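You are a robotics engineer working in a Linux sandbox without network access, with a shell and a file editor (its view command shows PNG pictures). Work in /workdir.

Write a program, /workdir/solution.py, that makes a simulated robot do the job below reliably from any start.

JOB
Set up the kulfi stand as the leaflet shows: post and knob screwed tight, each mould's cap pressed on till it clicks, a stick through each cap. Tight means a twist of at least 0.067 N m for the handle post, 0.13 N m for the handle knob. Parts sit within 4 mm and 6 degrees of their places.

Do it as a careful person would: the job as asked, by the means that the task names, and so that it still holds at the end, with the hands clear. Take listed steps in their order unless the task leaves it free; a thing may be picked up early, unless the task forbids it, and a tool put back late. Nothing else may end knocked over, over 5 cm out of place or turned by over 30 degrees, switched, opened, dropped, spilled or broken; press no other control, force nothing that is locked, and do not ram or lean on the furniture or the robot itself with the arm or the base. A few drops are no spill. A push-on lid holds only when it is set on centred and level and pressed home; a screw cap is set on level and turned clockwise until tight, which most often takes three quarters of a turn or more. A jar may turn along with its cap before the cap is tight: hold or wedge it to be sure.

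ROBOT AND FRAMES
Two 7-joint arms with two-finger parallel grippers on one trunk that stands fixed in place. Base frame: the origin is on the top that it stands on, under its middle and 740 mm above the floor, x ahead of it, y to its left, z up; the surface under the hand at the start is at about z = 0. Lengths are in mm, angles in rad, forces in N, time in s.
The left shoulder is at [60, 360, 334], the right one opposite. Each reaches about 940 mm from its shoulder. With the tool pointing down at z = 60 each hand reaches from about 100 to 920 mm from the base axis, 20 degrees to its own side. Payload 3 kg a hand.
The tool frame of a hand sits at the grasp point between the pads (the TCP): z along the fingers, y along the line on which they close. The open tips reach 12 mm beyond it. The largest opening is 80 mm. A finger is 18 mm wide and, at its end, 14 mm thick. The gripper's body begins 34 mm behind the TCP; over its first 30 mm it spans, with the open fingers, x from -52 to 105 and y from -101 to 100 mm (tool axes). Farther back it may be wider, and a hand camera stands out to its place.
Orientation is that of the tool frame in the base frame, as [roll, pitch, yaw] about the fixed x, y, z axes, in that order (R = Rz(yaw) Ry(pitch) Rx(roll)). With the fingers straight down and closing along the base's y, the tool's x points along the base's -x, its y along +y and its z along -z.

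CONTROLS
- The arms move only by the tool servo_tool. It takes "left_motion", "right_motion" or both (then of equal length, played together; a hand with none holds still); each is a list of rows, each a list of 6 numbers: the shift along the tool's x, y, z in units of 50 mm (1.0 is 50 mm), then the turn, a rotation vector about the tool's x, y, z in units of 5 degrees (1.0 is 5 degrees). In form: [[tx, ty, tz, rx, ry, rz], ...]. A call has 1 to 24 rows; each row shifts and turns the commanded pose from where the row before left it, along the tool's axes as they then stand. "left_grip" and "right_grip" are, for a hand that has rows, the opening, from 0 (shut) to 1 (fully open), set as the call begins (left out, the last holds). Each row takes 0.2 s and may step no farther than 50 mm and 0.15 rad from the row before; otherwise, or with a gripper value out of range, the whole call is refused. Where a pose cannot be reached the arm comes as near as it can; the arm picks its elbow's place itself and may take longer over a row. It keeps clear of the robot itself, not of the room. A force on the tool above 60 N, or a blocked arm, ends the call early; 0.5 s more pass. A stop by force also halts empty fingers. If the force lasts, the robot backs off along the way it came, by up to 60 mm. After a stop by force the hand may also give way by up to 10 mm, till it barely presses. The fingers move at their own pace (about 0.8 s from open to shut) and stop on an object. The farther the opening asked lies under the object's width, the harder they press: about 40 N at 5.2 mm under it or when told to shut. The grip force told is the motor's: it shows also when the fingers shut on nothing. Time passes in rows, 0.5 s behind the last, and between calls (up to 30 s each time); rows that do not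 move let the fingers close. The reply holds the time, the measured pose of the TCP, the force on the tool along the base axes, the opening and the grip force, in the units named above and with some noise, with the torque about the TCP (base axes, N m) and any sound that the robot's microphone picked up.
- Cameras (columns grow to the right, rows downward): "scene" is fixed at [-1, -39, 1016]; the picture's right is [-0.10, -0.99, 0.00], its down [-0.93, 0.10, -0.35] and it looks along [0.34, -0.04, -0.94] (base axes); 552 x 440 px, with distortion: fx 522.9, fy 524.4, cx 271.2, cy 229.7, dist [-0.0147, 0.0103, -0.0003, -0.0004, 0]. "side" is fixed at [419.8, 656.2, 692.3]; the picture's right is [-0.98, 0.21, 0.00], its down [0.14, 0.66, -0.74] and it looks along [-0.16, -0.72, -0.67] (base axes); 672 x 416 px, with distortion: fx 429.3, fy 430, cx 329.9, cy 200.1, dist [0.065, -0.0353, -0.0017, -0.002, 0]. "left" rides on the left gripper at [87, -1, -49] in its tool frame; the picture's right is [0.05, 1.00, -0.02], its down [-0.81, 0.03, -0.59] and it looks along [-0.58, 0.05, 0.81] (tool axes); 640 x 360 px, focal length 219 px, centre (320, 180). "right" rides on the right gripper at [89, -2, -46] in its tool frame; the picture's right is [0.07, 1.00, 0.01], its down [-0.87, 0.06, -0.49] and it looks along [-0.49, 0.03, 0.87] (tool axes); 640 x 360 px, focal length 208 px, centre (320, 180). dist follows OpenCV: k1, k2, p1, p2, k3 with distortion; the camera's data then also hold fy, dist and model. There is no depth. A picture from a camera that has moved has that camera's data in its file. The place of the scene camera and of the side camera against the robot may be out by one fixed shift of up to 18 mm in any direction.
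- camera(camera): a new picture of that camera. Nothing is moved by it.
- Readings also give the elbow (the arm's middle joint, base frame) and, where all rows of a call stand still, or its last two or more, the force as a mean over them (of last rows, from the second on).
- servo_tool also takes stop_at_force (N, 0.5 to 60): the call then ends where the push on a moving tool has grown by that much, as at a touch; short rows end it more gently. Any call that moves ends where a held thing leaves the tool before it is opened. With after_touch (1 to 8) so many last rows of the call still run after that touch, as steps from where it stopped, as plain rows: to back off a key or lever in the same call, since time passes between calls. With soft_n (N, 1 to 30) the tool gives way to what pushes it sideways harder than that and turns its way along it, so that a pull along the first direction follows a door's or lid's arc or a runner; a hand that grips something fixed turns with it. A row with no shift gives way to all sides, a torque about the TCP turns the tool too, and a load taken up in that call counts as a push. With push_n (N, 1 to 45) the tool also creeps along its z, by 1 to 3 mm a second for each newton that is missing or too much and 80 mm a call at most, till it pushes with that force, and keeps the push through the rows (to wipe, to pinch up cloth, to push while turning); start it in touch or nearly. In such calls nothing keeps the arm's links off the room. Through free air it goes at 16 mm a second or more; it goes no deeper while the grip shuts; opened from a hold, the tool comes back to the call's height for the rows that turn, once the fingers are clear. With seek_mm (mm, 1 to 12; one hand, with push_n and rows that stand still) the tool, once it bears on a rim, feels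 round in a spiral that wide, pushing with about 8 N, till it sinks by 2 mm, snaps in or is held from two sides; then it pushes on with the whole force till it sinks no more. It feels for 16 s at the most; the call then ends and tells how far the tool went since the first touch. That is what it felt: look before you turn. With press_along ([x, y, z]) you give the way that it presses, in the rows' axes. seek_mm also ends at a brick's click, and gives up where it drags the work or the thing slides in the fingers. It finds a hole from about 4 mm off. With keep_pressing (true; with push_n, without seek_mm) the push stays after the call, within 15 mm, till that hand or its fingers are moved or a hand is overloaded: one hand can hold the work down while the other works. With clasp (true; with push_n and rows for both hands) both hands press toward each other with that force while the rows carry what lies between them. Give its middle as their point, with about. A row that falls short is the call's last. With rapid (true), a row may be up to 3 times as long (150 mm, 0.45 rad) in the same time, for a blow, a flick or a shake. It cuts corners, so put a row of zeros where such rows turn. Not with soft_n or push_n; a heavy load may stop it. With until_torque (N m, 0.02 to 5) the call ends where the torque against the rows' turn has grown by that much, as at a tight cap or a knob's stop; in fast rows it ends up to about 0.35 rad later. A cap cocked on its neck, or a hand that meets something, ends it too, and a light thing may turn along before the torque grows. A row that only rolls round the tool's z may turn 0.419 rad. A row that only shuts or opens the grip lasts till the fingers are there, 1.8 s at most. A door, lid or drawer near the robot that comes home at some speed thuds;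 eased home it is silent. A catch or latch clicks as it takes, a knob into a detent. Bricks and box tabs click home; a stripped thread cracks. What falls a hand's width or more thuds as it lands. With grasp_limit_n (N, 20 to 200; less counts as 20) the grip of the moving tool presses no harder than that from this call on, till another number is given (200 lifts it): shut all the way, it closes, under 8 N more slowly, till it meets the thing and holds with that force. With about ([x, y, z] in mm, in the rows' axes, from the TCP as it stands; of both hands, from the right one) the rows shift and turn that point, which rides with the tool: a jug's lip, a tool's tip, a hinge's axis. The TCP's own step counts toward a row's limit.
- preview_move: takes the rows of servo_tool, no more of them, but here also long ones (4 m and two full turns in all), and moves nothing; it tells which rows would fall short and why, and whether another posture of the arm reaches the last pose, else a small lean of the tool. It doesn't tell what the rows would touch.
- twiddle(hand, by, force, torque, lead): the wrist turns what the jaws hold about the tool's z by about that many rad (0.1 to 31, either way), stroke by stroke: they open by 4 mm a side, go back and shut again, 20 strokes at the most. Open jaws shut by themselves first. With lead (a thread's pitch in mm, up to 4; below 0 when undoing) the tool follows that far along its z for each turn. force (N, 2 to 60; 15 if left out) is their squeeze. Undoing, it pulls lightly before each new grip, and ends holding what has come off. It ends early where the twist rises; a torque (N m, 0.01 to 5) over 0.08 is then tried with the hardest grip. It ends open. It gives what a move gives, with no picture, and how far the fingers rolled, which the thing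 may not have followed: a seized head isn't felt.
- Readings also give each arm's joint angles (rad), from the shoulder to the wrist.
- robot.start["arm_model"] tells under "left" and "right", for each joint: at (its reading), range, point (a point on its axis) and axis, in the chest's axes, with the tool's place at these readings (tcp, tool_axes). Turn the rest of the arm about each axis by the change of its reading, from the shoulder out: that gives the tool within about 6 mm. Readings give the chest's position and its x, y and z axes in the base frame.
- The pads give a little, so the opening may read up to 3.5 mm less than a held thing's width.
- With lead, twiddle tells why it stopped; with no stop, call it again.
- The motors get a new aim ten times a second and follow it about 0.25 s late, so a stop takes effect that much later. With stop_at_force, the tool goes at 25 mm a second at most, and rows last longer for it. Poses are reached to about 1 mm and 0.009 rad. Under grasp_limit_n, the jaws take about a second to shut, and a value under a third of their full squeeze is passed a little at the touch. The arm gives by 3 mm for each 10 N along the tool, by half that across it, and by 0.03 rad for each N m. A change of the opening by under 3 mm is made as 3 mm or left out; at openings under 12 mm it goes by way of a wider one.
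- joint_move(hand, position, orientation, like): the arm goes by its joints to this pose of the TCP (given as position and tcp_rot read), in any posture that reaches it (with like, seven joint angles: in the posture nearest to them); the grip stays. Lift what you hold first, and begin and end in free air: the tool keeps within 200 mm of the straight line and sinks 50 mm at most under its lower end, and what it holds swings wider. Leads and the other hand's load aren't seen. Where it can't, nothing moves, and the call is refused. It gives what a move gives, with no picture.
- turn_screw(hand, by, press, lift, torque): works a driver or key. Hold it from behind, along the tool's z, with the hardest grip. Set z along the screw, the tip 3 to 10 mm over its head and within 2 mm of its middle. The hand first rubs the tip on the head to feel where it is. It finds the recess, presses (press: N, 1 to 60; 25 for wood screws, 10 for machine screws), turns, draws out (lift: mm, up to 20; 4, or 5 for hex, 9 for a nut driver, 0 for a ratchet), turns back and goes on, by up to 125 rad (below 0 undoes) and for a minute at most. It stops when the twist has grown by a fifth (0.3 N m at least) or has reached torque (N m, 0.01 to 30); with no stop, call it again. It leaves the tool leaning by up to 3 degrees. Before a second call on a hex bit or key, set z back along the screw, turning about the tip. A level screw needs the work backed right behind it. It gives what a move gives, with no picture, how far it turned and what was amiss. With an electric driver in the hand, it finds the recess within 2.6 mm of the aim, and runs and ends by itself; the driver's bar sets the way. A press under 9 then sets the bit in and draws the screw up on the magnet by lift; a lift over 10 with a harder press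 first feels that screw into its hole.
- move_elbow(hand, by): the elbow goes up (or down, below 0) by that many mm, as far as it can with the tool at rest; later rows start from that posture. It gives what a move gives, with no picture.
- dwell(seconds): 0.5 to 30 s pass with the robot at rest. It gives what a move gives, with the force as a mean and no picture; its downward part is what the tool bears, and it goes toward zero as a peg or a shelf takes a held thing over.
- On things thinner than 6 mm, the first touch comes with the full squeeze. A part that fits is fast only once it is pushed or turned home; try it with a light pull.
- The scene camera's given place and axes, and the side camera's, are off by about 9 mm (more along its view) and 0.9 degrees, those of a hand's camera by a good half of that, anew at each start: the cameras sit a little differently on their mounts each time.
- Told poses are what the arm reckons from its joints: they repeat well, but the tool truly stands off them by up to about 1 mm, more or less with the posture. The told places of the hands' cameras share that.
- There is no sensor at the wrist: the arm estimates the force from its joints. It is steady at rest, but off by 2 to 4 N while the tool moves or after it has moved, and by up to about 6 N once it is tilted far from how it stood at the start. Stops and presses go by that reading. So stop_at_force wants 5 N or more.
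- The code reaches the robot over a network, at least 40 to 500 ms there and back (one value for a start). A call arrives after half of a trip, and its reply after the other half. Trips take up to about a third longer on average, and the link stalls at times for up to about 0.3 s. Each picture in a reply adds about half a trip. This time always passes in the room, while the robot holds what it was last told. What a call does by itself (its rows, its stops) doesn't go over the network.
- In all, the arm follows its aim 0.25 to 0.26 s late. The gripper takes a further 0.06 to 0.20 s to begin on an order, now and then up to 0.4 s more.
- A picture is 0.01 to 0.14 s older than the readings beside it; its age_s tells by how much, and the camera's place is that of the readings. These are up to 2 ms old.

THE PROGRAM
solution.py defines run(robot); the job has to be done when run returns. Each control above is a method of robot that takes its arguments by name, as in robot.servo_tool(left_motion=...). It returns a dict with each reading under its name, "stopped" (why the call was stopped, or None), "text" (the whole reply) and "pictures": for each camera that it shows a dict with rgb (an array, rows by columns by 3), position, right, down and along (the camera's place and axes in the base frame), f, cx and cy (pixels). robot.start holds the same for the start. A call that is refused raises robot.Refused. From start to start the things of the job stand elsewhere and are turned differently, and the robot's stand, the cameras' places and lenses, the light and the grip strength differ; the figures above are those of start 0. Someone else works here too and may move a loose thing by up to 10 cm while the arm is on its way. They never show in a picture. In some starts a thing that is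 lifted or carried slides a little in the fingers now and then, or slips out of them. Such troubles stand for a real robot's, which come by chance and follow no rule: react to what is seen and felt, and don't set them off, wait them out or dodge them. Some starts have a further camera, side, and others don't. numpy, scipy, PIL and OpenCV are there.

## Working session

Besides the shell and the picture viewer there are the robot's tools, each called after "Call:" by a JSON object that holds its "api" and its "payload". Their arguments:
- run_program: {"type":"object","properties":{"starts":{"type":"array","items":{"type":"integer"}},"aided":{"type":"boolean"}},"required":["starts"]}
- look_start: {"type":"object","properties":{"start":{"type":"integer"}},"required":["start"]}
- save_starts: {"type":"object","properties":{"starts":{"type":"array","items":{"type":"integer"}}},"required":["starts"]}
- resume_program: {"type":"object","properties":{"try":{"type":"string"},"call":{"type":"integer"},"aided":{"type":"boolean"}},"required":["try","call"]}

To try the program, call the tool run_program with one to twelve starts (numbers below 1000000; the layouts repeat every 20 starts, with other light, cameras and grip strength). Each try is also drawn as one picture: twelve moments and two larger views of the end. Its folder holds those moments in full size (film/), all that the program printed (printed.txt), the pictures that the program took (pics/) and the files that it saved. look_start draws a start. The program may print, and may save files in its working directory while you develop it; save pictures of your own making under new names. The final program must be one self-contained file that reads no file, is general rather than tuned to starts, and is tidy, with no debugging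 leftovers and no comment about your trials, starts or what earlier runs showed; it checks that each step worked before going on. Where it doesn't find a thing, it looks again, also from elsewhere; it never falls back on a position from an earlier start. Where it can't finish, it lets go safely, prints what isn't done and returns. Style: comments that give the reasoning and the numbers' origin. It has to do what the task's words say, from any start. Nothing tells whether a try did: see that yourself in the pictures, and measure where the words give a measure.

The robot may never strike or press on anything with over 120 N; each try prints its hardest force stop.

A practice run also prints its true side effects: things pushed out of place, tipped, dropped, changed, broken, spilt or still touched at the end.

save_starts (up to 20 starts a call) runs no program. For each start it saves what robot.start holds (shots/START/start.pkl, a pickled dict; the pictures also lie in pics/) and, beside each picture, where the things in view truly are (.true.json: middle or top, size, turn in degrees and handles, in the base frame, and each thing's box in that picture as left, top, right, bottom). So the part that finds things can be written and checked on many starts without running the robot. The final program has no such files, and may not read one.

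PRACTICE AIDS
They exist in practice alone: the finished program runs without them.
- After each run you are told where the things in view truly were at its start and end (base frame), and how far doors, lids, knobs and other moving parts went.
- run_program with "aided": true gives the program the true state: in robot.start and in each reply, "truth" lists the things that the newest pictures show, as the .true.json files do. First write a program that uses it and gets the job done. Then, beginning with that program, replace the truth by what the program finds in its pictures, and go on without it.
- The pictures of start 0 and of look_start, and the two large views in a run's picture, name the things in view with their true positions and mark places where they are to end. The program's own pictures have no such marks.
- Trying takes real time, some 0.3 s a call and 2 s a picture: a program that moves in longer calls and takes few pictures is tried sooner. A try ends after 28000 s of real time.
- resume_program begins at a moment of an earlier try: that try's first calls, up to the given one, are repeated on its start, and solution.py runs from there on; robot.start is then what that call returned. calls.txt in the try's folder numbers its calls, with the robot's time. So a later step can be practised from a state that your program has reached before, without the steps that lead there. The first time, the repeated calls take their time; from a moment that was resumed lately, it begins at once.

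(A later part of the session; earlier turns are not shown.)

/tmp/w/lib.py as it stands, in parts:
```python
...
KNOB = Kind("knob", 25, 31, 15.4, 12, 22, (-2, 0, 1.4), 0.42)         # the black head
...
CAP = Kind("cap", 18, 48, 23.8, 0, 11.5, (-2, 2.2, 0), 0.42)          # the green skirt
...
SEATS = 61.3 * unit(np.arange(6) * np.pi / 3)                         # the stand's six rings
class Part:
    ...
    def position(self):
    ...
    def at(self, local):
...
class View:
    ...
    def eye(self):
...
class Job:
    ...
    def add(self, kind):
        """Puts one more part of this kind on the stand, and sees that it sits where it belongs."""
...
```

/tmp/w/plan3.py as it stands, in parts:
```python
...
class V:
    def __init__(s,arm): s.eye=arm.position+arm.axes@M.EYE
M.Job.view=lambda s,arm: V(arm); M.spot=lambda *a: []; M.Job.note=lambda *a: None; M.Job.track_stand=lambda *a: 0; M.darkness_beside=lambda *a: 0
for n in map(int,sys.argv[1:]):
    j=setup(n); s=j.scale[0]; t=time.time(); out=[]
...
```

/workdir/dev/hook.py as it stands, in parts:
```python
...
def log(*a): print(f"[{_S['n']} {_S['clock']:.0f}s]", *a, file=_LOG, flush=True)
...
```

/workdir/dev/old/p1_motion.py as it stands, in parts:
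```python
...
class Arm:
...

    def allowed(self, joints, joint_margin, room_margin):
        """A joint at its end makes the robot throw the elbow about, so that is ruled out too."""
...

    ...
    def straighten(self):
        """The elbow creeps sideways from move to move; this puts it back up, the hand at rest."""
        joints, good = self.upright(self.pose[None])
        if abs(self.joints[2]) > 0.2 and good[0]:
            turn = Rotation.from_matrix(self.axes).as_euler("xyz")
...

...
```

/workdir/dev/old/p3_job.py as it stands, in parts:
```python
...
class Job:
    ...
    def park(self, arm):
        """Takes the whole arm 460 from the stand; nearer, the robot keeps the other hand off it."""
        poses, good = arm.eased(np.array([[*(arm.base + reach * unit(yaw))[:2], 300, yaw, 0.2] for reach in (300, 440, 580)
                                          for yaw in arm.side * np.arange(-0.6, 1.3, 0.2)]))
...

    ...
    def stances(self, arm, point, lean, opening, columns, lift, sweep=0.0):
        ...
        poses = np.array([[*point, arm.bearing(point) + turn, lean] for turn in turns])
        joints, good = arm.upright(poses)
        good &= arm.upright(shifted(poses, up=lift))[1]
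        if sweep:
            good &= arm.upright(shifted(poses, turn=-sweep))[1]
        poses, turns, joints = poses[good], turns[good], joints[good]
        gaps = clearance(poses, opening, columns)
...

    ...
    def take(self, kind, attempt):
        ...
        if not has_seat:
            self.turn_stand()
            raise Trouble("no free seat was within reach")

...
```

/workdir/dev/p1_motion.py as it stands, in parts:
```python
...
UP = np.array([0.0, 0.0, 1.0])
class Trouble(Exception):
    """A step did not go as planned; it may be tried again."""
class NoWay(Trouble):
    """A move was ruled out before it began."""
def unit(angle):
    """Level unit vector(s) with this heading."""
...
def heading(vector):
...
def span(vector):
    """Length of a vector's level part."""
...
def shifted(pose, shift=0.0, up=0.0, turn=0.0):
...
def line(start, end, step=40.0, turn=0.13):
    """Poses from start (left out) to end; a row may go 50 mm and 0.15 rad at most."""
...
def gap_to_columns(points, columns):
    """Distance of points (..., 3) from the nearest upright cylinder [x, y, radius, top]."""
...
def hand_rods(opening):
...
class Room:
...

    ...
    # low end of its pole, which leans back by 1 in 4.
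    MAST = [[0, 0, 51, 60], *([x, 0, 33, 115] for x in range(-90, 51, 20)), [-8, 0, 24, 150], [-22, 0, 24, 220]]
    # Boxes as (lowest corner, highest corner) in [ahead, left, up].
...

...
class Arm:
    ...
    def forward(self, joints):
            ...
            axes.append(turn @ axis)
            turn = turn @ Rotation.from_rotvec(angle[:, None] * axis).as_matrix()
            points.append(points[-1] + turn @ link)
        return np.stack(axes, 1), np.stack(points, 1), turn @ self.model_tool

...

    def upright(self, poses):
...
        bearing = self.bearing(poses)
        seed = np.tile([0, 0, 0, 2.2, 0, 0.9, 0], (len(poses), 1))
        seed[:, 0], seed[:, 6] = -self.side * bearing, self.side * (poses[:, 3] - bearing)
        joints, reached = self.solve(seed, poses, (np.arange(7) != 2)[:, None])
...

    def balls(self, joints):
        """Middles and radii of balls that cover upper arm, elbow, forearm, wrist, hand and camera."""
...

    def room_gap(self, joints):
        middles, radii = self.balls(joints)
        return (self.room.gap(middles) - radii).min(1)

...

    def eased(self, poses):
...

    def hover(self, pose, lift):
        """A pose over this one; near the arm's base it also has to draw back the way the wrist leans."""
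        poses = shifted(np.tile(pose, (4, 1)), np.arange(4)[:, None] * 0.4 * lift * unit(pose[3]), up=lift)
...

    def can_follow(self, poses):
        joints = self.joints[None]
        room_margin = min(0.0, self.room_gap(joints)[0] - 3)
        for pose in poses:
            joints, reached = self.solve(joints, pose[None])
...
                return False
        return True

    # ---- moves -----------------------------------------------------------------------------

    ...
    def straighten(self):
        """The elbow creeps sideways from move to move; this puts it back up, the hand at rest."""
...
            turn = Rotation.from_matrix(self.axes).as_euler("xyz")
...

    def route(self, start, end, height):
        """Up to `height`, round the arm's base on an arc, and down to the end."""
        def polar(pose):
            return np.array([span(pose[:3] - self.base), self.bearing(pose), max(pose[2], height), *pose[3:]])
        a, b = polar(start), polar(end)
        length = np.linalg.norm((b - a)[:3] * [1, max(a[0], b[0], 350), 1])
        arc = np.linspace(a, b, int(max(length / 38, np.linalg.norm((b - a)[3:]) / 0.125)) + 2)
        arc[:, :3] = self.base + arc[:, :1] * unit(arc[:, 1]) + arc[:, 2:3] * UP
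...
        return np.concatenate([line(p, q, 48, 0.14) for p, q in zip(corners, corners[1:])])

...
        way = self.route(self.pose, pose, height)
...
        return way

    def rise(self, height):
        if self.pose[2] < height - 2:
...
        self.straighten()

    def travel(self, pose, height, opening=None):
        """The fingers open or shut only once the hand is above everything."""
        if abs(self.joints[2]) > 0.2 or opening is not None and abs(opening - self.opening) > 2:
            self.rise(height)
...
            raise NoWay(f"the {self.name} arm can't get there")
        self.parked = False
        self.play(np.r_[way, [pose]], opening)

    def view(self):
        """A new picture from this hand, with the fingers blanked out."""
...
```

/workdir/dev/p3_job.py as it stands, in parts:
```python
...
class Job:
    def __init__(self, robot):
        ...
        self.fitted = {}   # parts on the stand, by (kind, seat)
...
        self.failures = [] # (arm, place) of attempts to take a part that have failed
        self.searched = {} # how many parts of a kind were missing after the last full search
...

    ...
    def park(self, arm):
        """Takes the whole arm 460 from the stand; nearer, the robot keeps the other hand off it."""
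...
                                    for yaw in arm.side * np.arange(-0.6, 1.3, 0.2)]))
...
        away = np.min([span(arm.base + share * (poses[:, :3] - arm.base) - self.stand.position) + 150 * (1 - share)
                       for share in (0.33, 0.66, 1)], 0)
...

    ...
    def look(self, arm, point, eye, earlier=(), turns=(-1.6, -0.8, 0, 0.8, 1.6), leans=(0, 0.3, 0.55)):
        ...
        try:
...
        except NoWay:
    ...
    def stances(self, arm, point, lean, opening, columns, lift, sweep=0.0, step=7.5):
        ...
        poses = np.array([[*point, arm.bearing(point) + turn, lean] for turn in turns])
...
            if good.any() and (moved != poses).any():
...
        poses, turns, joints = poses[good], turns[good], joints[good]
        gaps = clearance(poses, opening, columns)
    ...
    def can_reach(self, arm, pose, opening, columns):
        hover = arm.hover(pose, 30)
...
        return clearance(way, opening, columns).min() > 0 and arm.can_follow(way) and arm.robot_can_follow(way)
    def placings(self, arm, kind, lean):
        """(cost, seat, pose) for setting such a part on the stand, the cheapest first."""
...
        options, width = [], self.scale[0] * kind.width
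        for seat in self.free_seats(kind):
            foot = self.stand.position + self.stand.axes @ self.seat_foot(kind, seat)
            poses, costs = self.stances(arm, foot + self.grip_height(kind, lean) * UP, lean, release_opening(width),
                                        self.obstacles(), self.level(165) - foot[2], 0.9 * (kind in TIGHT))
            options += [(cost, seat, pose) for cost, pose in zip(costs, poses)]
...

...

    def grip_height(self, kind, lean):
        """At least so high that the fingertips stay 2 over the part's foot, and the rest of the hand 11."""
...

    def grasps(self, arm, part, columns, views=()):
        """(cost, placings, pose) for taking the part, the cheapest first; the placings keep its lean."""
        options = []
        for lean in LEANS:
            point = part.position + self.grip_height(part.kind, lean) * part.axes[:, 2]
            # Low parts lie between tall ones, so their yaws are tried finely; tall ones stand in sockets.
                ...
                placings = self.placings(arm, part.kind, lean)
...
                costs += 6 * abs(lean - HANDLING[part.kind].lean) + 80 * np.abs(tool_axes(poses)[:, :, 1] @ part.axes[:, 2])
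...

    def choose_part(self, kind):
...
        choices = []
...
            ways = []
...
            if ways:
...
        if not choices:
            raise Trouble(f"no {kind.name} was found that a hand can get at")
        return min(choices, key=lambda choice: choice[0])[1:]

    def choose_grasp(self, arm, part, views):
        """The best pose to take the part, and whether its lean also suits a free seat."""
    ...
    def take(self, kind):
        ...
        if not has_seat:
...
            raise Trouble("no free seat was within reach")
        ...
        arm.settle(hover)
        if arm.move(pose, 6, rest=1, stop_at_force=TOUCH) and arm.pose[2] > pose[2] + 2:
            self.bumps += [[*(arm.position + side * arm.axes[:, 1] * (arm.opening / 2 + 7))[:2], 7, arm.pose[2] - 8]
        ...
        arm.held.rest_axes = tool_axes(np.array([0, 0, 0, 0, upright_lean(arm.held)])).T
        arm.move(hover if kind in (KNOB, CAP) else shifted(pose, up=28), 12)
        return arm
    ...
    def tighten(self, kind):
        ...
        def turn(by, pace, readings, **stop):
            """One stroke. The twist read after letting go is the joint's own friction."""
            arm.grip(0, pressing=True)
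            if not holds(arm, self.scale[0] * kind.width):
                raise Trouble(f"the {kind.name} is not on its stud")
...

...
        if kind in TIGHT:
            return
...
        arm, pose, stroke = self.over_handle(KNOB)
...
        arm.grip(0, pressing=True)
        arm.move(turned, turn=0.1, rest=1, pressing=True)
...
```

```bash
cd /workdir/dev; python3 - <<'EOF'
s=open('p1_motion.py').read()
def swap(start,end,new):
    global s
    a=s.index(start); b=s.index(end,a); s=s[:a]+new+s[b:]
swap('    def upright(','    def balls','''    def upright(self, poses):
        """Joint angles with the elbow straight up (third joint at zero), and about how many mm the
        hand could stray before they would no longer do; below 0 they don't."""
        bearing = self.bearing(poses)
        seed = np.tile([0, 0, 0, 2.2, 0, 0.9, 0], (len(poses), 1))
        seed[:, 0], seed[:, 6] = -self.side * bearing, self.side * (poses[:, 3] - bearing)
        joints, reached = self.solve(seed, poses, (np.arange(7) != 2)[:, None])
        # A joint at its end makes the robot throw the elbow about, and so does a forearm that rolls far.
        slack = np.min([300 * (self.to_limit(joints) - 0.06), self.room_gap(joints) - 15, 60 * (1 - np.abs(joints[:, 4]))], 0)
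        return joints, np.where(reached, slack, -500)

''')
swap('    def allowed(','    # ---- moves','''    def to_limit(self, joints):
        return np.minimum(joints - self.limits[:, 0], self.limits[:, 1] - joints).min(1)

    def eased(self, poses):
        """The poses, each moved from or toward the arm's base as far as joints and room require."""
        offsets = np.arange(-140, 260, 10)
        tries = shifted(np.repeat(poses[:, None], len(offsets), 1), unit(self.bearing(poses))[:, None] * offsets[:, None])
        slack = self.upright(tries.reshape(-1, 5))[1].reshape(tries.shape[:2])
        # Higher up, the hand also has to stay off its own shoulder.
        slack = np.minimum(slack, span(tries[..., :3] - self.base) - np.minimum(60 + tries[..., 2], 220))
        return tries[np.arange(len(poses)), np.argmin(np.abs(offsets) - 5 * np.minimum(slack, 0), 1)]

    def hover(self, pose, lift):
        """A pose over this one; near the arm's base it also has to draw back the way the wrist leans."""
        poses = shifted(np.tile(pose, (4, 1)), np.arange(4)[:, None] * 0.4 * lift * unit(pose[3]), up=lift)
        return poses[np.argmax(self.upright(poses)[1] > -3)]

    def can_follow(self, poses):
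        joints = self.joints[None]
        room_margin = min(0.0, self.room_gap(joints)[0] - 3)
        for pose in poses:
            joints, reached = self.solve(joints, pose[None])
            if not reached[0] or self.to_limit(joints)[0] < 0.015 or self.room_gap(joints)[0] < room_margin:
                return False
        return True

''')
s=s.replace("        joints, good = self.upright(self.pose[None])\n        if abs(self.joints[2]) > 0.2 and good[0]:","        joints, slack = self.upright(self.pose[None])\n        if abs(self.joints[2]) > 0.2 and slack[0] > -3:")
swap('    def route(','    def view(','''    def route(self, start, end, height):
        """Up to `height`, round the arm's base on an arc, and down to the end."""
        def polar(pose):
            return np.array([span(pose[:3] - self.base), self.bearing(pose), max(pose[2], height), *pose[3:]])
        a, b = polar(start), polar(end)
        length = np.linalg.norm((b - a)[:3] * [1, max(a[0], b[0], 350), 1])
        arc = np.linspace(a, b, int(max(length / 38, np.linalg.norm((b - a)[3:]) / 0.125)) + 2)
        arc[:, :3] = self.base + arc[:, :1] * unit(arc[:, 1]) + arc[:, 2:3] * UP
        corners = [start, *self.eased(np.r_[line(start, arc[0]), arc[1:], line(arc[-1], end)][:-1]), end]
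        return np.concatenate([line(p, q, 48, 0.14) for p, q in zip(corners, corners[1:])])

    def way_to(self, pose, height):
        """The route there; if the wrist can't turn on that, it first turns in the open, ahead of the robot."""
        way = self.route(self.pose, pose, height)
        if not self.can_follow(way):
            bearing = -0.6 * self.side
            via = np.array([*(self.base + 420 * unit(bearing) + height * UP), pose[3] - self.bearing(pose) + bearing, pose[4]])
            via = self.eased(via[None])[0]
            way = np.r_[self.route(self.pose, via, height), self.route(via, pose, height)]
        return way

    def rise(self, height):
        if self.pose[2] < height - 2:
            self.play(self.route(self.pose, self.eased(shifted(self.pose, up=height - self.pose[2])[None])[0], height))
        self.straighten()

    def travel(self, pose, height, opening=None):
        """The fingers open or shut only once the hand is above everything."""
        if abs(self.joints[2]) > 0.2 or opening is not None and abs(opening - self.opening) > 2:
            self.rise(height)
        way = self.way_to(pose, height)
        if not self.can_follow(way) or not self.robot_can_follow(way):
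            raise NoWay(f"the {self.name} arm can't get there")
        self.parked = False
        self.play(np.r_[way, [pose]], opening)

''')
# faster joint turns
s=s.replace('''            turn = turn @ Rotation.from_rotvec(angle[:, None] * axis).as_matrix()
''','''            cross, angle = np.cross(np.eye(3), axis), angle[:, None, None]
            turn = turn @ (np.eye(3) + np.sin(angle) * cross + (1 - np.cos(angle)) * (cross @ cross))
''') if False else s
open('p1_motion.py','w').write(s)

s=open('p3_job.py').read()
swap('        poses, good = arm.eased(np.array([[*(arm.base + reach','        away =','''        poses = arm.eased(np.array([[*(arm.base + reach * unit(yaw))[:2], 300, yaw, 0.2] for reach in (300, 440, 580)
                                    for yaw in arm.side * np.arange(-0.6, 1.3, 0.2)]))
        poses = poses[arm.upright(poses)[1] > -2]
''')
s=s.replace("self.reach_any(arm, poses[arm.upright(poses)[1]])","self.reach_any(arm, poses[arm.upright(poses)[1] > 3])")
s=s.replace('''        joints, good = arm.upright(poses)
        for moved in (shifted(poses, up=lift), shifted(poses, turn=-sweep)):
            if good.any() and (moved != poses).any():
                good[good] = arm.upright(moved[good])[1]
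''','''        joints, slack = arm.upright(poses)
        good = slack > 0
        for moved in (shifted(poses, up=lift / 2), shifted(poses, up=lift), shifted(poses, turn=-sweep)):
            if good.any() and (moved != poses).any():
                good[good] = arm.upright(moved[good])[1] > 0
''')
s=s.replace("way = np.r_[arm.route(arm.pose, hover, self.travel_height(arm)), line(hover, pose, 12)]","way = np.r_[arm.way_to(hover, self.travel_height(arm)), line(hover, pose, 12)]")
s=s.replace("[-15, 0, 30, 220]","")
swap('    def choose_part(','    def choose_grasp','''    def choose_part(self, kind):
        """The arm and the part for it. The most awkward part goes first, while there are seats to
        choose from; one that has failed goes last."""
        choices = []
        for part in (part for part in self.loose if part.kind is kind):
            failed = [arm for arm, place in self.failures if span(place - part.position) < 8]
            ways = []
            for arm in sorted(self.arms, key=lambda arm: span(part.position - arm.base) + 150 * arm.parked):
                if not ways or ways[0][0] > 20:
                    ways += [(cost + 12 * failed.count(arm) + 8 * len(ways), arm)
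                             for cost, _, _ in self.grasps(arm, part, self.obstacles(but=part))[:1]]
            if ways:
                cost, arm = min(ways, key=lambda way: way[0])
                choices.append((100 * (len(failed) // 2) + 5 * arm.parked - cost, arm, part))
        if not choices:
            raise Trouble(f"no {kind.name} was found that a hand can get at")
        return min(choices, key=lambda choice: choice[0])[1:]

''')
s=s.replace('''        options, width = [], self.scale[0] * kind.width
        for seat in self.free_seats(kind):
            foot''','''        key = arm, kind, lean, len(self.loose), len(self.fitted), self.stand.place.tobytes()
        if key in self.plans:
            return self.plans[key]
        options, width = [], self.scale[0] * kind.width
        for seat in self.free_seats(kind):
            foot''').replace('''            options += [(cost, seat, pose) for cost, pose in zip(costs, poses)]
        return sorted(options, key=lambda option: option[0])''','''            options += [(cost, seat, pose) for cost, pose in zip(costs, poses)]
        self.plans[key] = sorted(options, key=lambda option: option[0])
        return self.plans[key]''').replace("        self.tight = set()\n","        self.plans = {}    # placings already worked out\n")
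s=s.replace("costs += placings[0][0] if placings else 100","costs += 0.7 * placings[0][0] if placings else 45")
s=s.replace("self.turn_stand()","self.turn_stand(arm, kind)")
swap('    def turn_stand(','        arm.grip(0, pressing=True)\n        arm.move(turned','''    def turn_stand(self, server, kind):
        """Turns the stand by its knob till a free seat is on the far side from that arm, where
        every lean suits it. Clockwise keeps the knob tight."""
        if kind in TIGHT:
            return
        seats = heading(self.stand.at(SEATS[self.free_seats(kind)]) - self.stand.position)
        angle = np.min((seats - server.bearing(self.stand.position) - 0.5) % (2 * np.pi)) + 0.5
        arm, pose, stroke = self.over_handle(KNOB)
        turned = shifted(pose, turn=-min(stroke, angle))
''')
open('p3_job.py','w').write(s)
s=open('p1_motion.py').read()
s=s.replace("[-15, 0, 30, 220]]","[-8, 0, 24, 150], [-22, 0, 24, 220]]")
open('p1_motion.py','w').write(s)
EOF
./build; cd /tmp/w; sed -i "s/if not ok: j.stand.place\[5\]-=1.6; raise/if not ok: j.turn_stand(arm,kind); raise/; s/out.append(f'!{e}')/import traceback; out.append(f'!{e} {[f.name for f in traceback.extract_tb(e.__traceback__)][1:3]}{e.__traceback__.tb_lineno}')/; s/min(g,g2)<6/g<6 or g2<2.5/; s/^class V:/CAPS[3].append(np.array([130.,-560]))\nclass V:/" plan3.py; cat > all3 <<'EOF'
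#!/bin/bash
cd /tmp/w; export OMP_NUM_THREADS=1 OPENBLAS_NUM_THREADS=1; (python3 plan3.py 0 2 4 6 8 10 12 14 16 18 > a.txt 2>&1 & python3 plan3.py 1 3 5 7 9 11 13 15 17 19 > b.txt 2>&1; wait); sort -n a.txt b.txt | sed 's/ v32//g; s/; Tl4.7//g' | cut -c1-420
EOF
chmod +x all3; timeout 570 ./all3
```

```text
1351 /tmp/w/lib.py
```

```bash
cd /tmp/w; pkill -f plan3.py; sort -n a.txt b.txt | sed 's/ v32//g; s/; Tl4.7//g' | cut -c1-420; export OMP_NUM_THREADS=1; python3 -m cProfile -s cumtime plan3.py 0 | head -45 | cut -c1-130
```

```text
0 50 post l 0.3 g23/47; knob l 0.8 g11/10
1 54 post l 0.3 g9/56; knob l 0.3 g40/11
2 49 post l 0.7 g10/54; knob l 0.7 g11/11; cap r 0.0 g5/0
3 52 post l 0.0 g31/58; knob l 1.0 g9/14
4 56 post l 0.8 g9/54; knob l 0.9 g10/11
5 49 post l 0.3 g21/54; knob l 0.45 g10/11
6 56 post l 1.0 g12/37; Tr4.7; knob l 1.0 g10/14; Tr4.7; cap r 0.3 g4/4
7 49 post l 0.1 g17/52; knob l 0.45 g12/10; cap r 0.1 g5/2
8 52 post l 0.2 g17/53; !the right hand can't get at a knob ['choose_grasp']15; !the right hand can't get at a knob ['choose_grasp']15; !the right hand can't get at a knob ['choose_grasp']15
9 52 post l 0.7 g3/50; knob r 0.3 g7/10; Tr4.7
10 59 post l 0.45 g38/54; knob l 0.7 g19/11
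11 90 post l 0.7 g10/51; knob r 0.0 g11/10; Tr4.7; !the right hand can't get at a cap ['choose_grasp']15; !the right hand can't get at a cap ['choose_grasp']15; !the right hand can't get at a cap ['choose_grasp']15; !the right hand can't get at a cap ['choose_grasp']15; !the left hand can't get at a cap ['choose_grasp']15; !turn []16; !turn []16; !turn []16
12 70 post l 0.1 g32/57; knob l 0.3 g11/11; !the left arm has no safe way there ['bring', 'settle']19; cap l 1.0 g30/2; !turn []16; !turn []16; !turn []16
13 66 post l 0.7 g28/55; knob r -0.3 g11/11; Tr4.7
14 60 post l 0.45 g17/49; knob l 0.6 g15/10
15 65 post l 0.2 g12/51; knob r 1.0 g1/14; Tr4.7; mould l 0.2 g50/2
16 67 post l 0.7 g25/54; knob l 0.7 g8/11
17 60 post l 0.6 g9/54; knob l 0.7 g10/11
0 70 post l 0.3 g23/47 v32; Tl4.7; knob l 0.8 g11/10 v32; Tl4.7
         31438525 function calls (31383195 primitive calls) in 70.126 seconds

   Ordered by: cumulative time

   ncalls  tottime  percall  cumtime  percall filename:lineno(function)
    512/1    0.005    0.000   70.155   70.155 {built-in method builtins.exec}
        1    0.004    0.004   70.155   70.155 plan3.py:1(<module>)
       85    0.047    0.001   44.591    0.525 lib.py:973(grasps)
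     1977    0.327    0.000   43.126    0.022 lib.py:924(stances)
     5684    0.222    0.000   39.946    0.007 lib.py:209(upright)
       20    0.010    0.000   38.863    1.943 lib.py:990(choose_part)
    14451    6.957    0.000   38.377    0.003 lib.py:194(solve)
      899    0.056    0.000   21.954    0.024 lib.py:944(placings)
     2079    5.391    0.003   14.361    0.007 lib.py:96(clearance)
    73967   10.841    0.000   14.300    0.000 lib.py:184(forward)
       40    0.015    0.000   12.174    0.304 lib.py:777(look_round)
      100    0.063    0.001   12.159    0.122 lib.py:753(look)
      145    0.003    0.000   11.398    0.079 lib.py:364(travel)
    13176    0.087    0.000    9.965    0.001 lib.py:230(room_gap)
       20    0.002    0.000    9.283    0.464 lib.py:1008(choose_grasp)
      207    0.002    0.000    8.793    0.042 lib.py:349(way_to)
       20    0.000    0.000    8.227    0.411 lib.py:871(survey)
      102    0.021    0.000    7.708    0.076 lib.py:734(reach_any)
      676    0.030    0.000    7.532    0.011 lib.py:251(can_follow)
    60791    6.470    0.000    7.011    0.000 _linalg.py:1689(svd)
      275    0.019    0.000    6.720    0.024 lib.py:237(eased)
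    13176    1.450    0.000    6.665    0.001 lib.py:135(gap)
      241    0.016    0.000    6.437    0.027 lib.py:338(route)
       20    0.001    0.000    5.845    0.292 lib.py:1070(bring)
       62    0.002    0.000    5.184    0.084 lib.py:939(can_reach)
       20    0.000    0.000    4.402    0.220 lib.py:911(inspect)
      262    0.006    0.000    4.388    0.017 lib.py:279(play)
    74162    4.364    0.000    4.375    0.000 lib.py:67(corner_gap)
     4054    1.927    0.000    4.275    0.001 lib.py:79(hand_rods)
       40    0.002    0.000    4.084    0.102 lib.py:958(choose_seat)
    71014    1.443    0.000    3.878    0.000 numeric.py:1556(cross)
   741839    3.775    0.000    3.775    0.000 {method 'reduce' of 'numpy.ufunc' objects}
    13176    0.843    0.000    3.161    0.000 lib.py:220(balls)
    13176    1.010    0.000    2.796    0.000 lib.py:72(gap_to_columns)
    67180    1.403    0.000    2.647    0.000 numeric.py:2373(isclose)
   393541    2.199    0.000    2.608    0.000 shape_base.py:380(stack)
   207975    0.741    0.000    2.329    0.000 lib.py:26(unit)
    24334    0.383    0.000    2.180    0.000 lib.py:45(tool_axes)
   213042    0.599    0.000    2.136    0.000 numeric.py:1482(moveaxis)
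```

```bash
cd /tmp/w; export OMP_NUM_THREADS=1 OPENBLAS_NUM_THREADS=1; cat > why.py <<'EOF'
def why_follow(arm,way):
    q=arm.joints[None]; m=min(0,arm.room_gap(q)[0]-3)
    for k,p in enumerate(way):
        q,re=arm.solve(q,p[None])
        if not re[0] or arm.to_limit(q)[0]<0.015 or arm.room_gap(q)[0]<m:
            c,r=arm.balls(q); b=np.argmin(arm.room.gap(c)[0]-r)
            return f'fails {k}/{len(way)} {p.round(2)} q{q[0].round(2)} gap{arm.room_gap(q)[0]:.0f} ball{b}{c[0,b].round()}'
    return 'follow ok'
EOF
python3 - <<'EOF'
s=open('/tmp/w/plan3.py').read()
s=s.replace("for n in map(int,sys.argv[1:]):","""import os; exec(open('/tmp/w/why.py').read())
if os.environ.get('WHY'):
    cr=M.Job.can_reach; pl=M.Arm.play; seen=set()
    def can_reach(j,arm,pose,op,cols):
        r=cr(j,arm,pose,op,cols)
        if not r and (key:=(arm.name,tuple(pose[:2].round(-1)),pose[4])) not in seen:
            seen.add(key); h=arm.hover(pose,30); way=np.r_[arm.way_to(h,j.travel_height(arm)),M.line(h,pose,12)]; c=M.clearance(way,op,cols)
            print('  ',arm.name,pose,'clear',c.min().round(1),way[c.argmin()],why_follow(arm,way))
        return r
    def play(arm,poses,*a,**k):
        if not arm.can_follow(poses): print('PLAY',arm.name,why_follow(arm,poses))
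        return pl(arm,poses,*a,**k)
    M.Job.can_reach=can_reach; M.Arm.play=play
for n in map(int,sys.argv[1:]):""")
open('/tmp/w/plan3.py','w').write(s)
EOF
(WHY=1 python3 plan3.py 8 12 > a.txt 2>&1 & WHY=1 python3 plan3.py 11 > b.txt 2>&1; wait); cat a.txt b.txt | sed 's/  */ /g' | cut -c1-260 | head -40
```

```text
 right [ 34. 106. 14.36 1.93 0.6 ] clear -12.1 [ 79.54 167.31 203.93 1.53 0.55] follow ok
 right [ 34. 106. 14.36 0.67 0.45] clear -12.1 [ 79.54 167.31 203.93 1.53 0.55] follow ok
 right [ 34. 106. 14.36 1.63 0.7 ] clear -12.1 [ 79.54 167.31 203.93 1.53 0.55] follow ok
 right [ 34. 106. 14.36 1.63 0.8 ] clear -12.1 [ 79.54 167.31 203.93 1.53 0.55] follow ok
 right [ 34. 106. 14.36 4.46 -0.45] clear -12.1 [ 79.54 167.31 203.93 1.53 0.55] follow ok
8 60 post l 0.2 g17/53 v32; Tl4.7; !the right hand can't get at a knob ['choose_grasp']28; !the right hand can't get at a knob ['choose_grasp']28; !the right hand can't get at a knob ['choose_grasp']28
PLAY left fails 0/2 [325.65 -42.46 149.34 -4.13 0.45] q[ 0.92 0.13 0.2 2.68 0.61 -0.14 -3.64] gap141 ball5[174. 18. 314.]
12 64 post l 0.1 g32/57 v32; Tl4.7; knob l 0.3 g11/11 v32; Tl4.7; !the left arm has no safe way there ['bring', 'settle']32; cap l 1.0 g30/2 v32; !turn []29; !turn []29; !turn []29
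 right [ 24.66 -233.5 35.81 2.24 1. ] clear -23.7 [ 53.48 -29.64 184.81 1.97 1. ] fails 23/45 [ 98.71 -122.85 184.81 1.81 1. ] q[ 1.53 0. 0.05 2.58 -0.2 1.55 -0.12] gap-13 ball6[ 1. -12. 364.]
 right [ 24.66 -233.5 29.01 2.15 0.9 ] clear -23.9 [ 15.37 3.24 184.81 2.01 0.9 ] fails 24/45 [ 67.91 -156.73 184.81 1.84 0.9 ] q[ 1.57 -0.17 0.09 2.74 -0.13 1.47 -0.11] gap-1 ball6[-26. -67. 377.]
 right [ 24.66 -233.5 22.07 2.1 0.8 ] clear 7.0 [ 24.66 -233.5 52.07 2.1 0.8 ] fails 25/36 [ 52.4 -164.75 184.81 1.87 0.8 ] q[ 1.6 -0.28 0.12 2.81 -0.09 1.4 -0.12] gap-11 ball9[ 1. -0. 352.]
 left [ 24.66 -233.5 19.81 -0.58 -0.3 ] clear -87.9 [ 106.15 -272.78 203.93 -0.76 0.55] follow ok
11 87 post l 0.7 g10/51 v32; Tl4.7; knob r 0.0 g11/10 v32; Tr4.7; !the right hand can't get at a cap ['choose_grasp']28; !the right hand can't get at a cap ['choose_grasp']28; !the right hand can't get at a cap ['choose_grasp']28; !the right hand can't get at 
```

```bash
cd /workdir/dev; python3 - <<'EOF'
s=open('p1_motion.py').read()
def swap(start,end,new):
    global s
    a=s.index(start); b=s.index(end,a); s=s[:a]+new+s[b:]
swap("        # A joint at its end makes the robot throw the elbow about, and so","        return joints, np.where","""        # A joint at its end makes the robot throw the elbow about, and so does a forearm that rolls
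        # far under a nearly stretched wrist. The last joint also has to make up for the elbow's creep.
        roll = 1 + 2 * np.clip(joints[:, 5] - 0.6, 0, 0.3) - np.abs(joints[:, 4])
        slack = np.min([300 * self.to_limit(joints, [0.06] * 6 + [0.25]), self.room_gap(joints) - 15, 60 * roll], 0)
""")
s=s.replace('''    def to_limit(self, joints):
        return np.minimum(joints - self.limits[:, 0], self.limits[:, 1] - joints).min(1)''','''    def to_limit(self, joints, margins=0.015):
        return (np.minimum(joints - self.limits[:, 0], self.limits[:, 1] - joints) - margins).min(1)''').replace("self.to_limit(joints)[0] < 0.015","self.to_limit(joints)[0] < 0")
s=s.replace('''        return (self.room.gap(middles) - radii).min(1)''','''        other_shoulder = [[self.base[0], -self.base[1], 110, 450]]
        return (np.minimum(self.room.gap(middles), gap_to_columns(middles, other_shoulder)) - radii).min(1)''')
open('p1_motion.py','w').write(s)

s=open('p3_job.py').read()
swap('    def grip_height(','    def grasps','''    def highest_grip(self, kind, lean):
        """The fingertips have to reach 7 down the part's wall."""
        return self.scale[0] * kind.high - 7 + 12 * np.cos(lean) + 9 * abs(np.sin(lean))

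    def grip_height(self, kind, lean):
        """At least so high that the fingertips stay 2 over the part's foot, and the rest of the hand 4."""
        x, z = hand_rods(0).T[:2]
        return max(self.scale[0] * HANDLING[kind].grip, np.max(z * np.cos(lean) - x * np.sin(lean) + np.where(z > -30, 2, 4)))

''')
s=s.replace('''        for lean in LEANS:
            point = part''','''        for lean in (lean for lean in LEANS if self.grip_height(part.kind, lean) < self.highest_grip(part.kind, lean)):
            point = part''')
s=s.replace("and arm.pose[2] > pose[2] + 2:","and \\\n                arm.pose[2] > min(pose[2] + 6, part.position[2] + self.highest_grip(kind, pose[4])):")
s=s.replace("arm.move(hover if kind in (KNOB, CAP) else shifted(pose, up=28), 12)","arm.move(hover if kind in (KNOB, CAP) else shifted(arm.pose, up=28), 12)")
open('p3_job.py','w').write(s)

s=open('hooks.txt').read()
s+='''_play = Arm.play
def _checked_play(arm, poses, *a, **k):
    q = arm.joints[None]
    for p in poses: q = arm.solve(q, p[None])[0]
    r = _play(arm, poses, *a, **k)
    if not r and np.abs(q[0] - arm.joints).max() > 0.12: log('   joints off', arm.name, poses[-1], q[0], arm.joints)
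    return r
Arm.play = _checked_play
_rcf = Arm.robot_can_follow
def _told_rcf(arm, poses):
    r = _rcf(arm, poses)
    if not r: log('   robot says no', arm.name, poses[-1], str(_S['rec'][-1][2] if isinstance(_S['rec'][-1][2], str) else _S['rec'][-1][2]['text']).split('short:')[-1].replace(', ', ',')[:150])
    return r
Arm.robot_can_follow = _told_rcf
'''
open('hooks.txt','w').write(s)
EOF
sed -i 's/arm.to_limit(q)\[0\]<0.015/arm.to_limit(q)[0]<0/' /tmp/w/why.py
./build; cd /tmp/w; export OMP_NUM_THREADS=1 OPENBLAS_NUM_THREADS=1; (WHY=1 python3 plan3.py 8 12 > a.txt 2>&1 & WHY=1 python3 plan3.py 11 15 > b.txt 2>&1; wait); cat a.txt b.txt | sed 's/  */ /g' | cut -c1-260 | head -40
```

```text
1359 /tmp/w/lib.py
8 55 post l 0.2 g17/53 v32; Tl4.7; knob r 0.45 g18/11 v32; Tl4.7; cap r 0.9 g99/2 v32
PLAY left fails 0/2 [325.65 -42.46 149.34 -4.13 0.45] q[ 0.92 0.13 0.2 2.68 0.61 -0.14 -3.64] gap141 ball5[174. 18. 314.]
12 63 post l 0.1 g32/57 v32; Tl4.7; knob l 0.3 g11/11 v32; Tl4.7; !the left arm has no safe way there ['bring', 'settle']32; !turn []29; !turn []29; !turn []29; !turn []29; !turn []29; !turn []29
 right [ 24.66 -233.5 22.01 2.15 0.9 ] clear -23.9 [ 15.37 3.24 184.81 2.01 0.9 ] fails 24/45 [ 67.91 -156.73 184.81 1.84 0.9 ] q[ 1.57 -0.17 0.09 2.74 -0.13 1.47 -0.11] gap-1 ball6[-26. -67. 377.]
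 right [ 24.66 -233.5 20.5 2.1 0.8 ] clear 7.0 [ 24.66 -233.5 50.5 2.1 0.8 ] fails 25/36 [ 52.4 -164.75 184.81 1.87 0.8 ] q[ 1.6 -0.28 0.12 2.81 -0.09 1.4 -0.12] gap-11 ball9[ 1. -0. 352.]
Traceback (most recent call last):
 File "/tmp/w/plan3.py", line 29, in <module>
 if not ok: j.turn_stand(arm,kind); raise M.Trouble('turn')
 ~~~~~~~~~~~~^^^^^^^^^^
 File "/tmp/w/lib.py", line 1262, in turn_stand
 arm, pose, stroke = self.over_handle(KNOB)
 ~~~~~~~~~~~~~~~~^^^^^^
 File "/tmp/w/lib.py", line 1200, in over_handle
 yaws = self.stances(arm, point, 0.0, 50, self.obstacles(self.fitted[kind, 0]), 60)[0][:, 3]
 ~~~~~~~~~~~^^^^^^^^^
KeyError: (Kind(name='knob', height=25, width=31, radius=15.4, low=12, high=22, tint=(-2, 0, 1.4), least=0.42), 0)
```

```bash
cd /tmp/w; export OMP_NUM_THREADS=1 OPENBLAS_NUM_THREADS=1; sed -i "s/if not ok: j.turn_stand(arm,kind); raise M.Trouble('turn')/if not ok:\n                    if (M.KNOB,0) in j.fitted: j.turn_stand(arm,kind)\n                    raise M.Trouble(f'turn {kind.name} {arm.name} {pose} {j.free_seats(kind)}')/" plan3.py; (WHY=1 python3 plan3.py 12 > a.txt 2>&1 & WHY=1 python3 plan3.py 11 15 > b.txt 2>&1; wait); cat a.txt b.txt | sed 's/  */ /g' | cut -c1-900 | head -40
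```

```text
PLAY left fails 0/2 [325.65 -42.46 149.34 -4.13 0.45] q[ 0.92 0.13 0.2 2.68 0.61 -0.14 -3.64] gap141 ball5[174. 18. 314.]
12 63 post l 0.1 g32/57 v32; Tl4.7; knob l 0.3 g11/11 v32; Tl4.7; !the left arm has no safe way there ['bring', 'settle']34; !turn cap right [ 430.19 -555.87 20.35 -0.49 0.45] [0] []31; !turn cap right [ 430.19 -555.87 20.35 -0.49 0.45] [0] []31; !turn cap right [ 430.19 -555.87 20.35 -0.49 0.45] [0] []31; !turn stick right [ 519. -277. 130.33 0.18 0.3 ] [0] []31; !turn stick left [ 519. -277. 130.33 0.36 0.3 ] [0] []31; !turn stick right [ 519. -277. 130.33 0.18 0.3 ] [0] []31
 right [ 24.66 -233.5 22.01 2.15 0.9 ] clear -23.9 [ 15.37 3.24 184.81 2.01 0.9 ] fails 24/45 [ 67.91 -156.73 184.81 1.84 0.9 ] q[ 1.57 -0.17 0.09 2.74 -0.13 1.47 -0.11] gap-1 ball6[-26. -67. 377.]
 right [ 24.66 -233.5 20.5 2.1 0.8 ] clear 7.0 [ 24.66 -233.5 50.5 2.1 0.8 ] fails 25/36 [ 52.4 -164.75 184.81 1.87 0.8 ] q[ 1.6 -0.28 0.12 2.81 -0.09 1.4 -0.12] gap-11 ball9[ 1. -0. 352.]
11 75 post l 0.7 g10/51 v32; Tl4.7; !no knob was found that a hand can get at ['choose_part']28; !no knob was found that a hand can get at ['choose_part']28; !no knob was found that a hand can get at ['choose_part']28; !the right hand can't get at a cap ['choose_grasp']28; !the right hand can't get at a cap ['choose_grasp']28; !the right hand can't get at a cap ['choose_grasp']28; !the right hand can't get at a cap ['choose_grasp']28; !the right hand can't get at a cap ['choose_grasp']28; !turn stick right [445. -99. 123.02 0.6 0.3 ] [3] []31; !turn stick left [445. -99. 123.02 -0.87 0.3 ] [3] []31; !turn stick left [445. -99. 123.02 -0.87 0.3 ] [3] []31
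15 48 post l 0.2 g12/51 v32; Tl4.7; !no knob was found that a hand can get at ['choose_part']28; !no knob was found that a hand can get at ['choose_part']28; !no knob was found that a hand can get at ['choose_part']28
```

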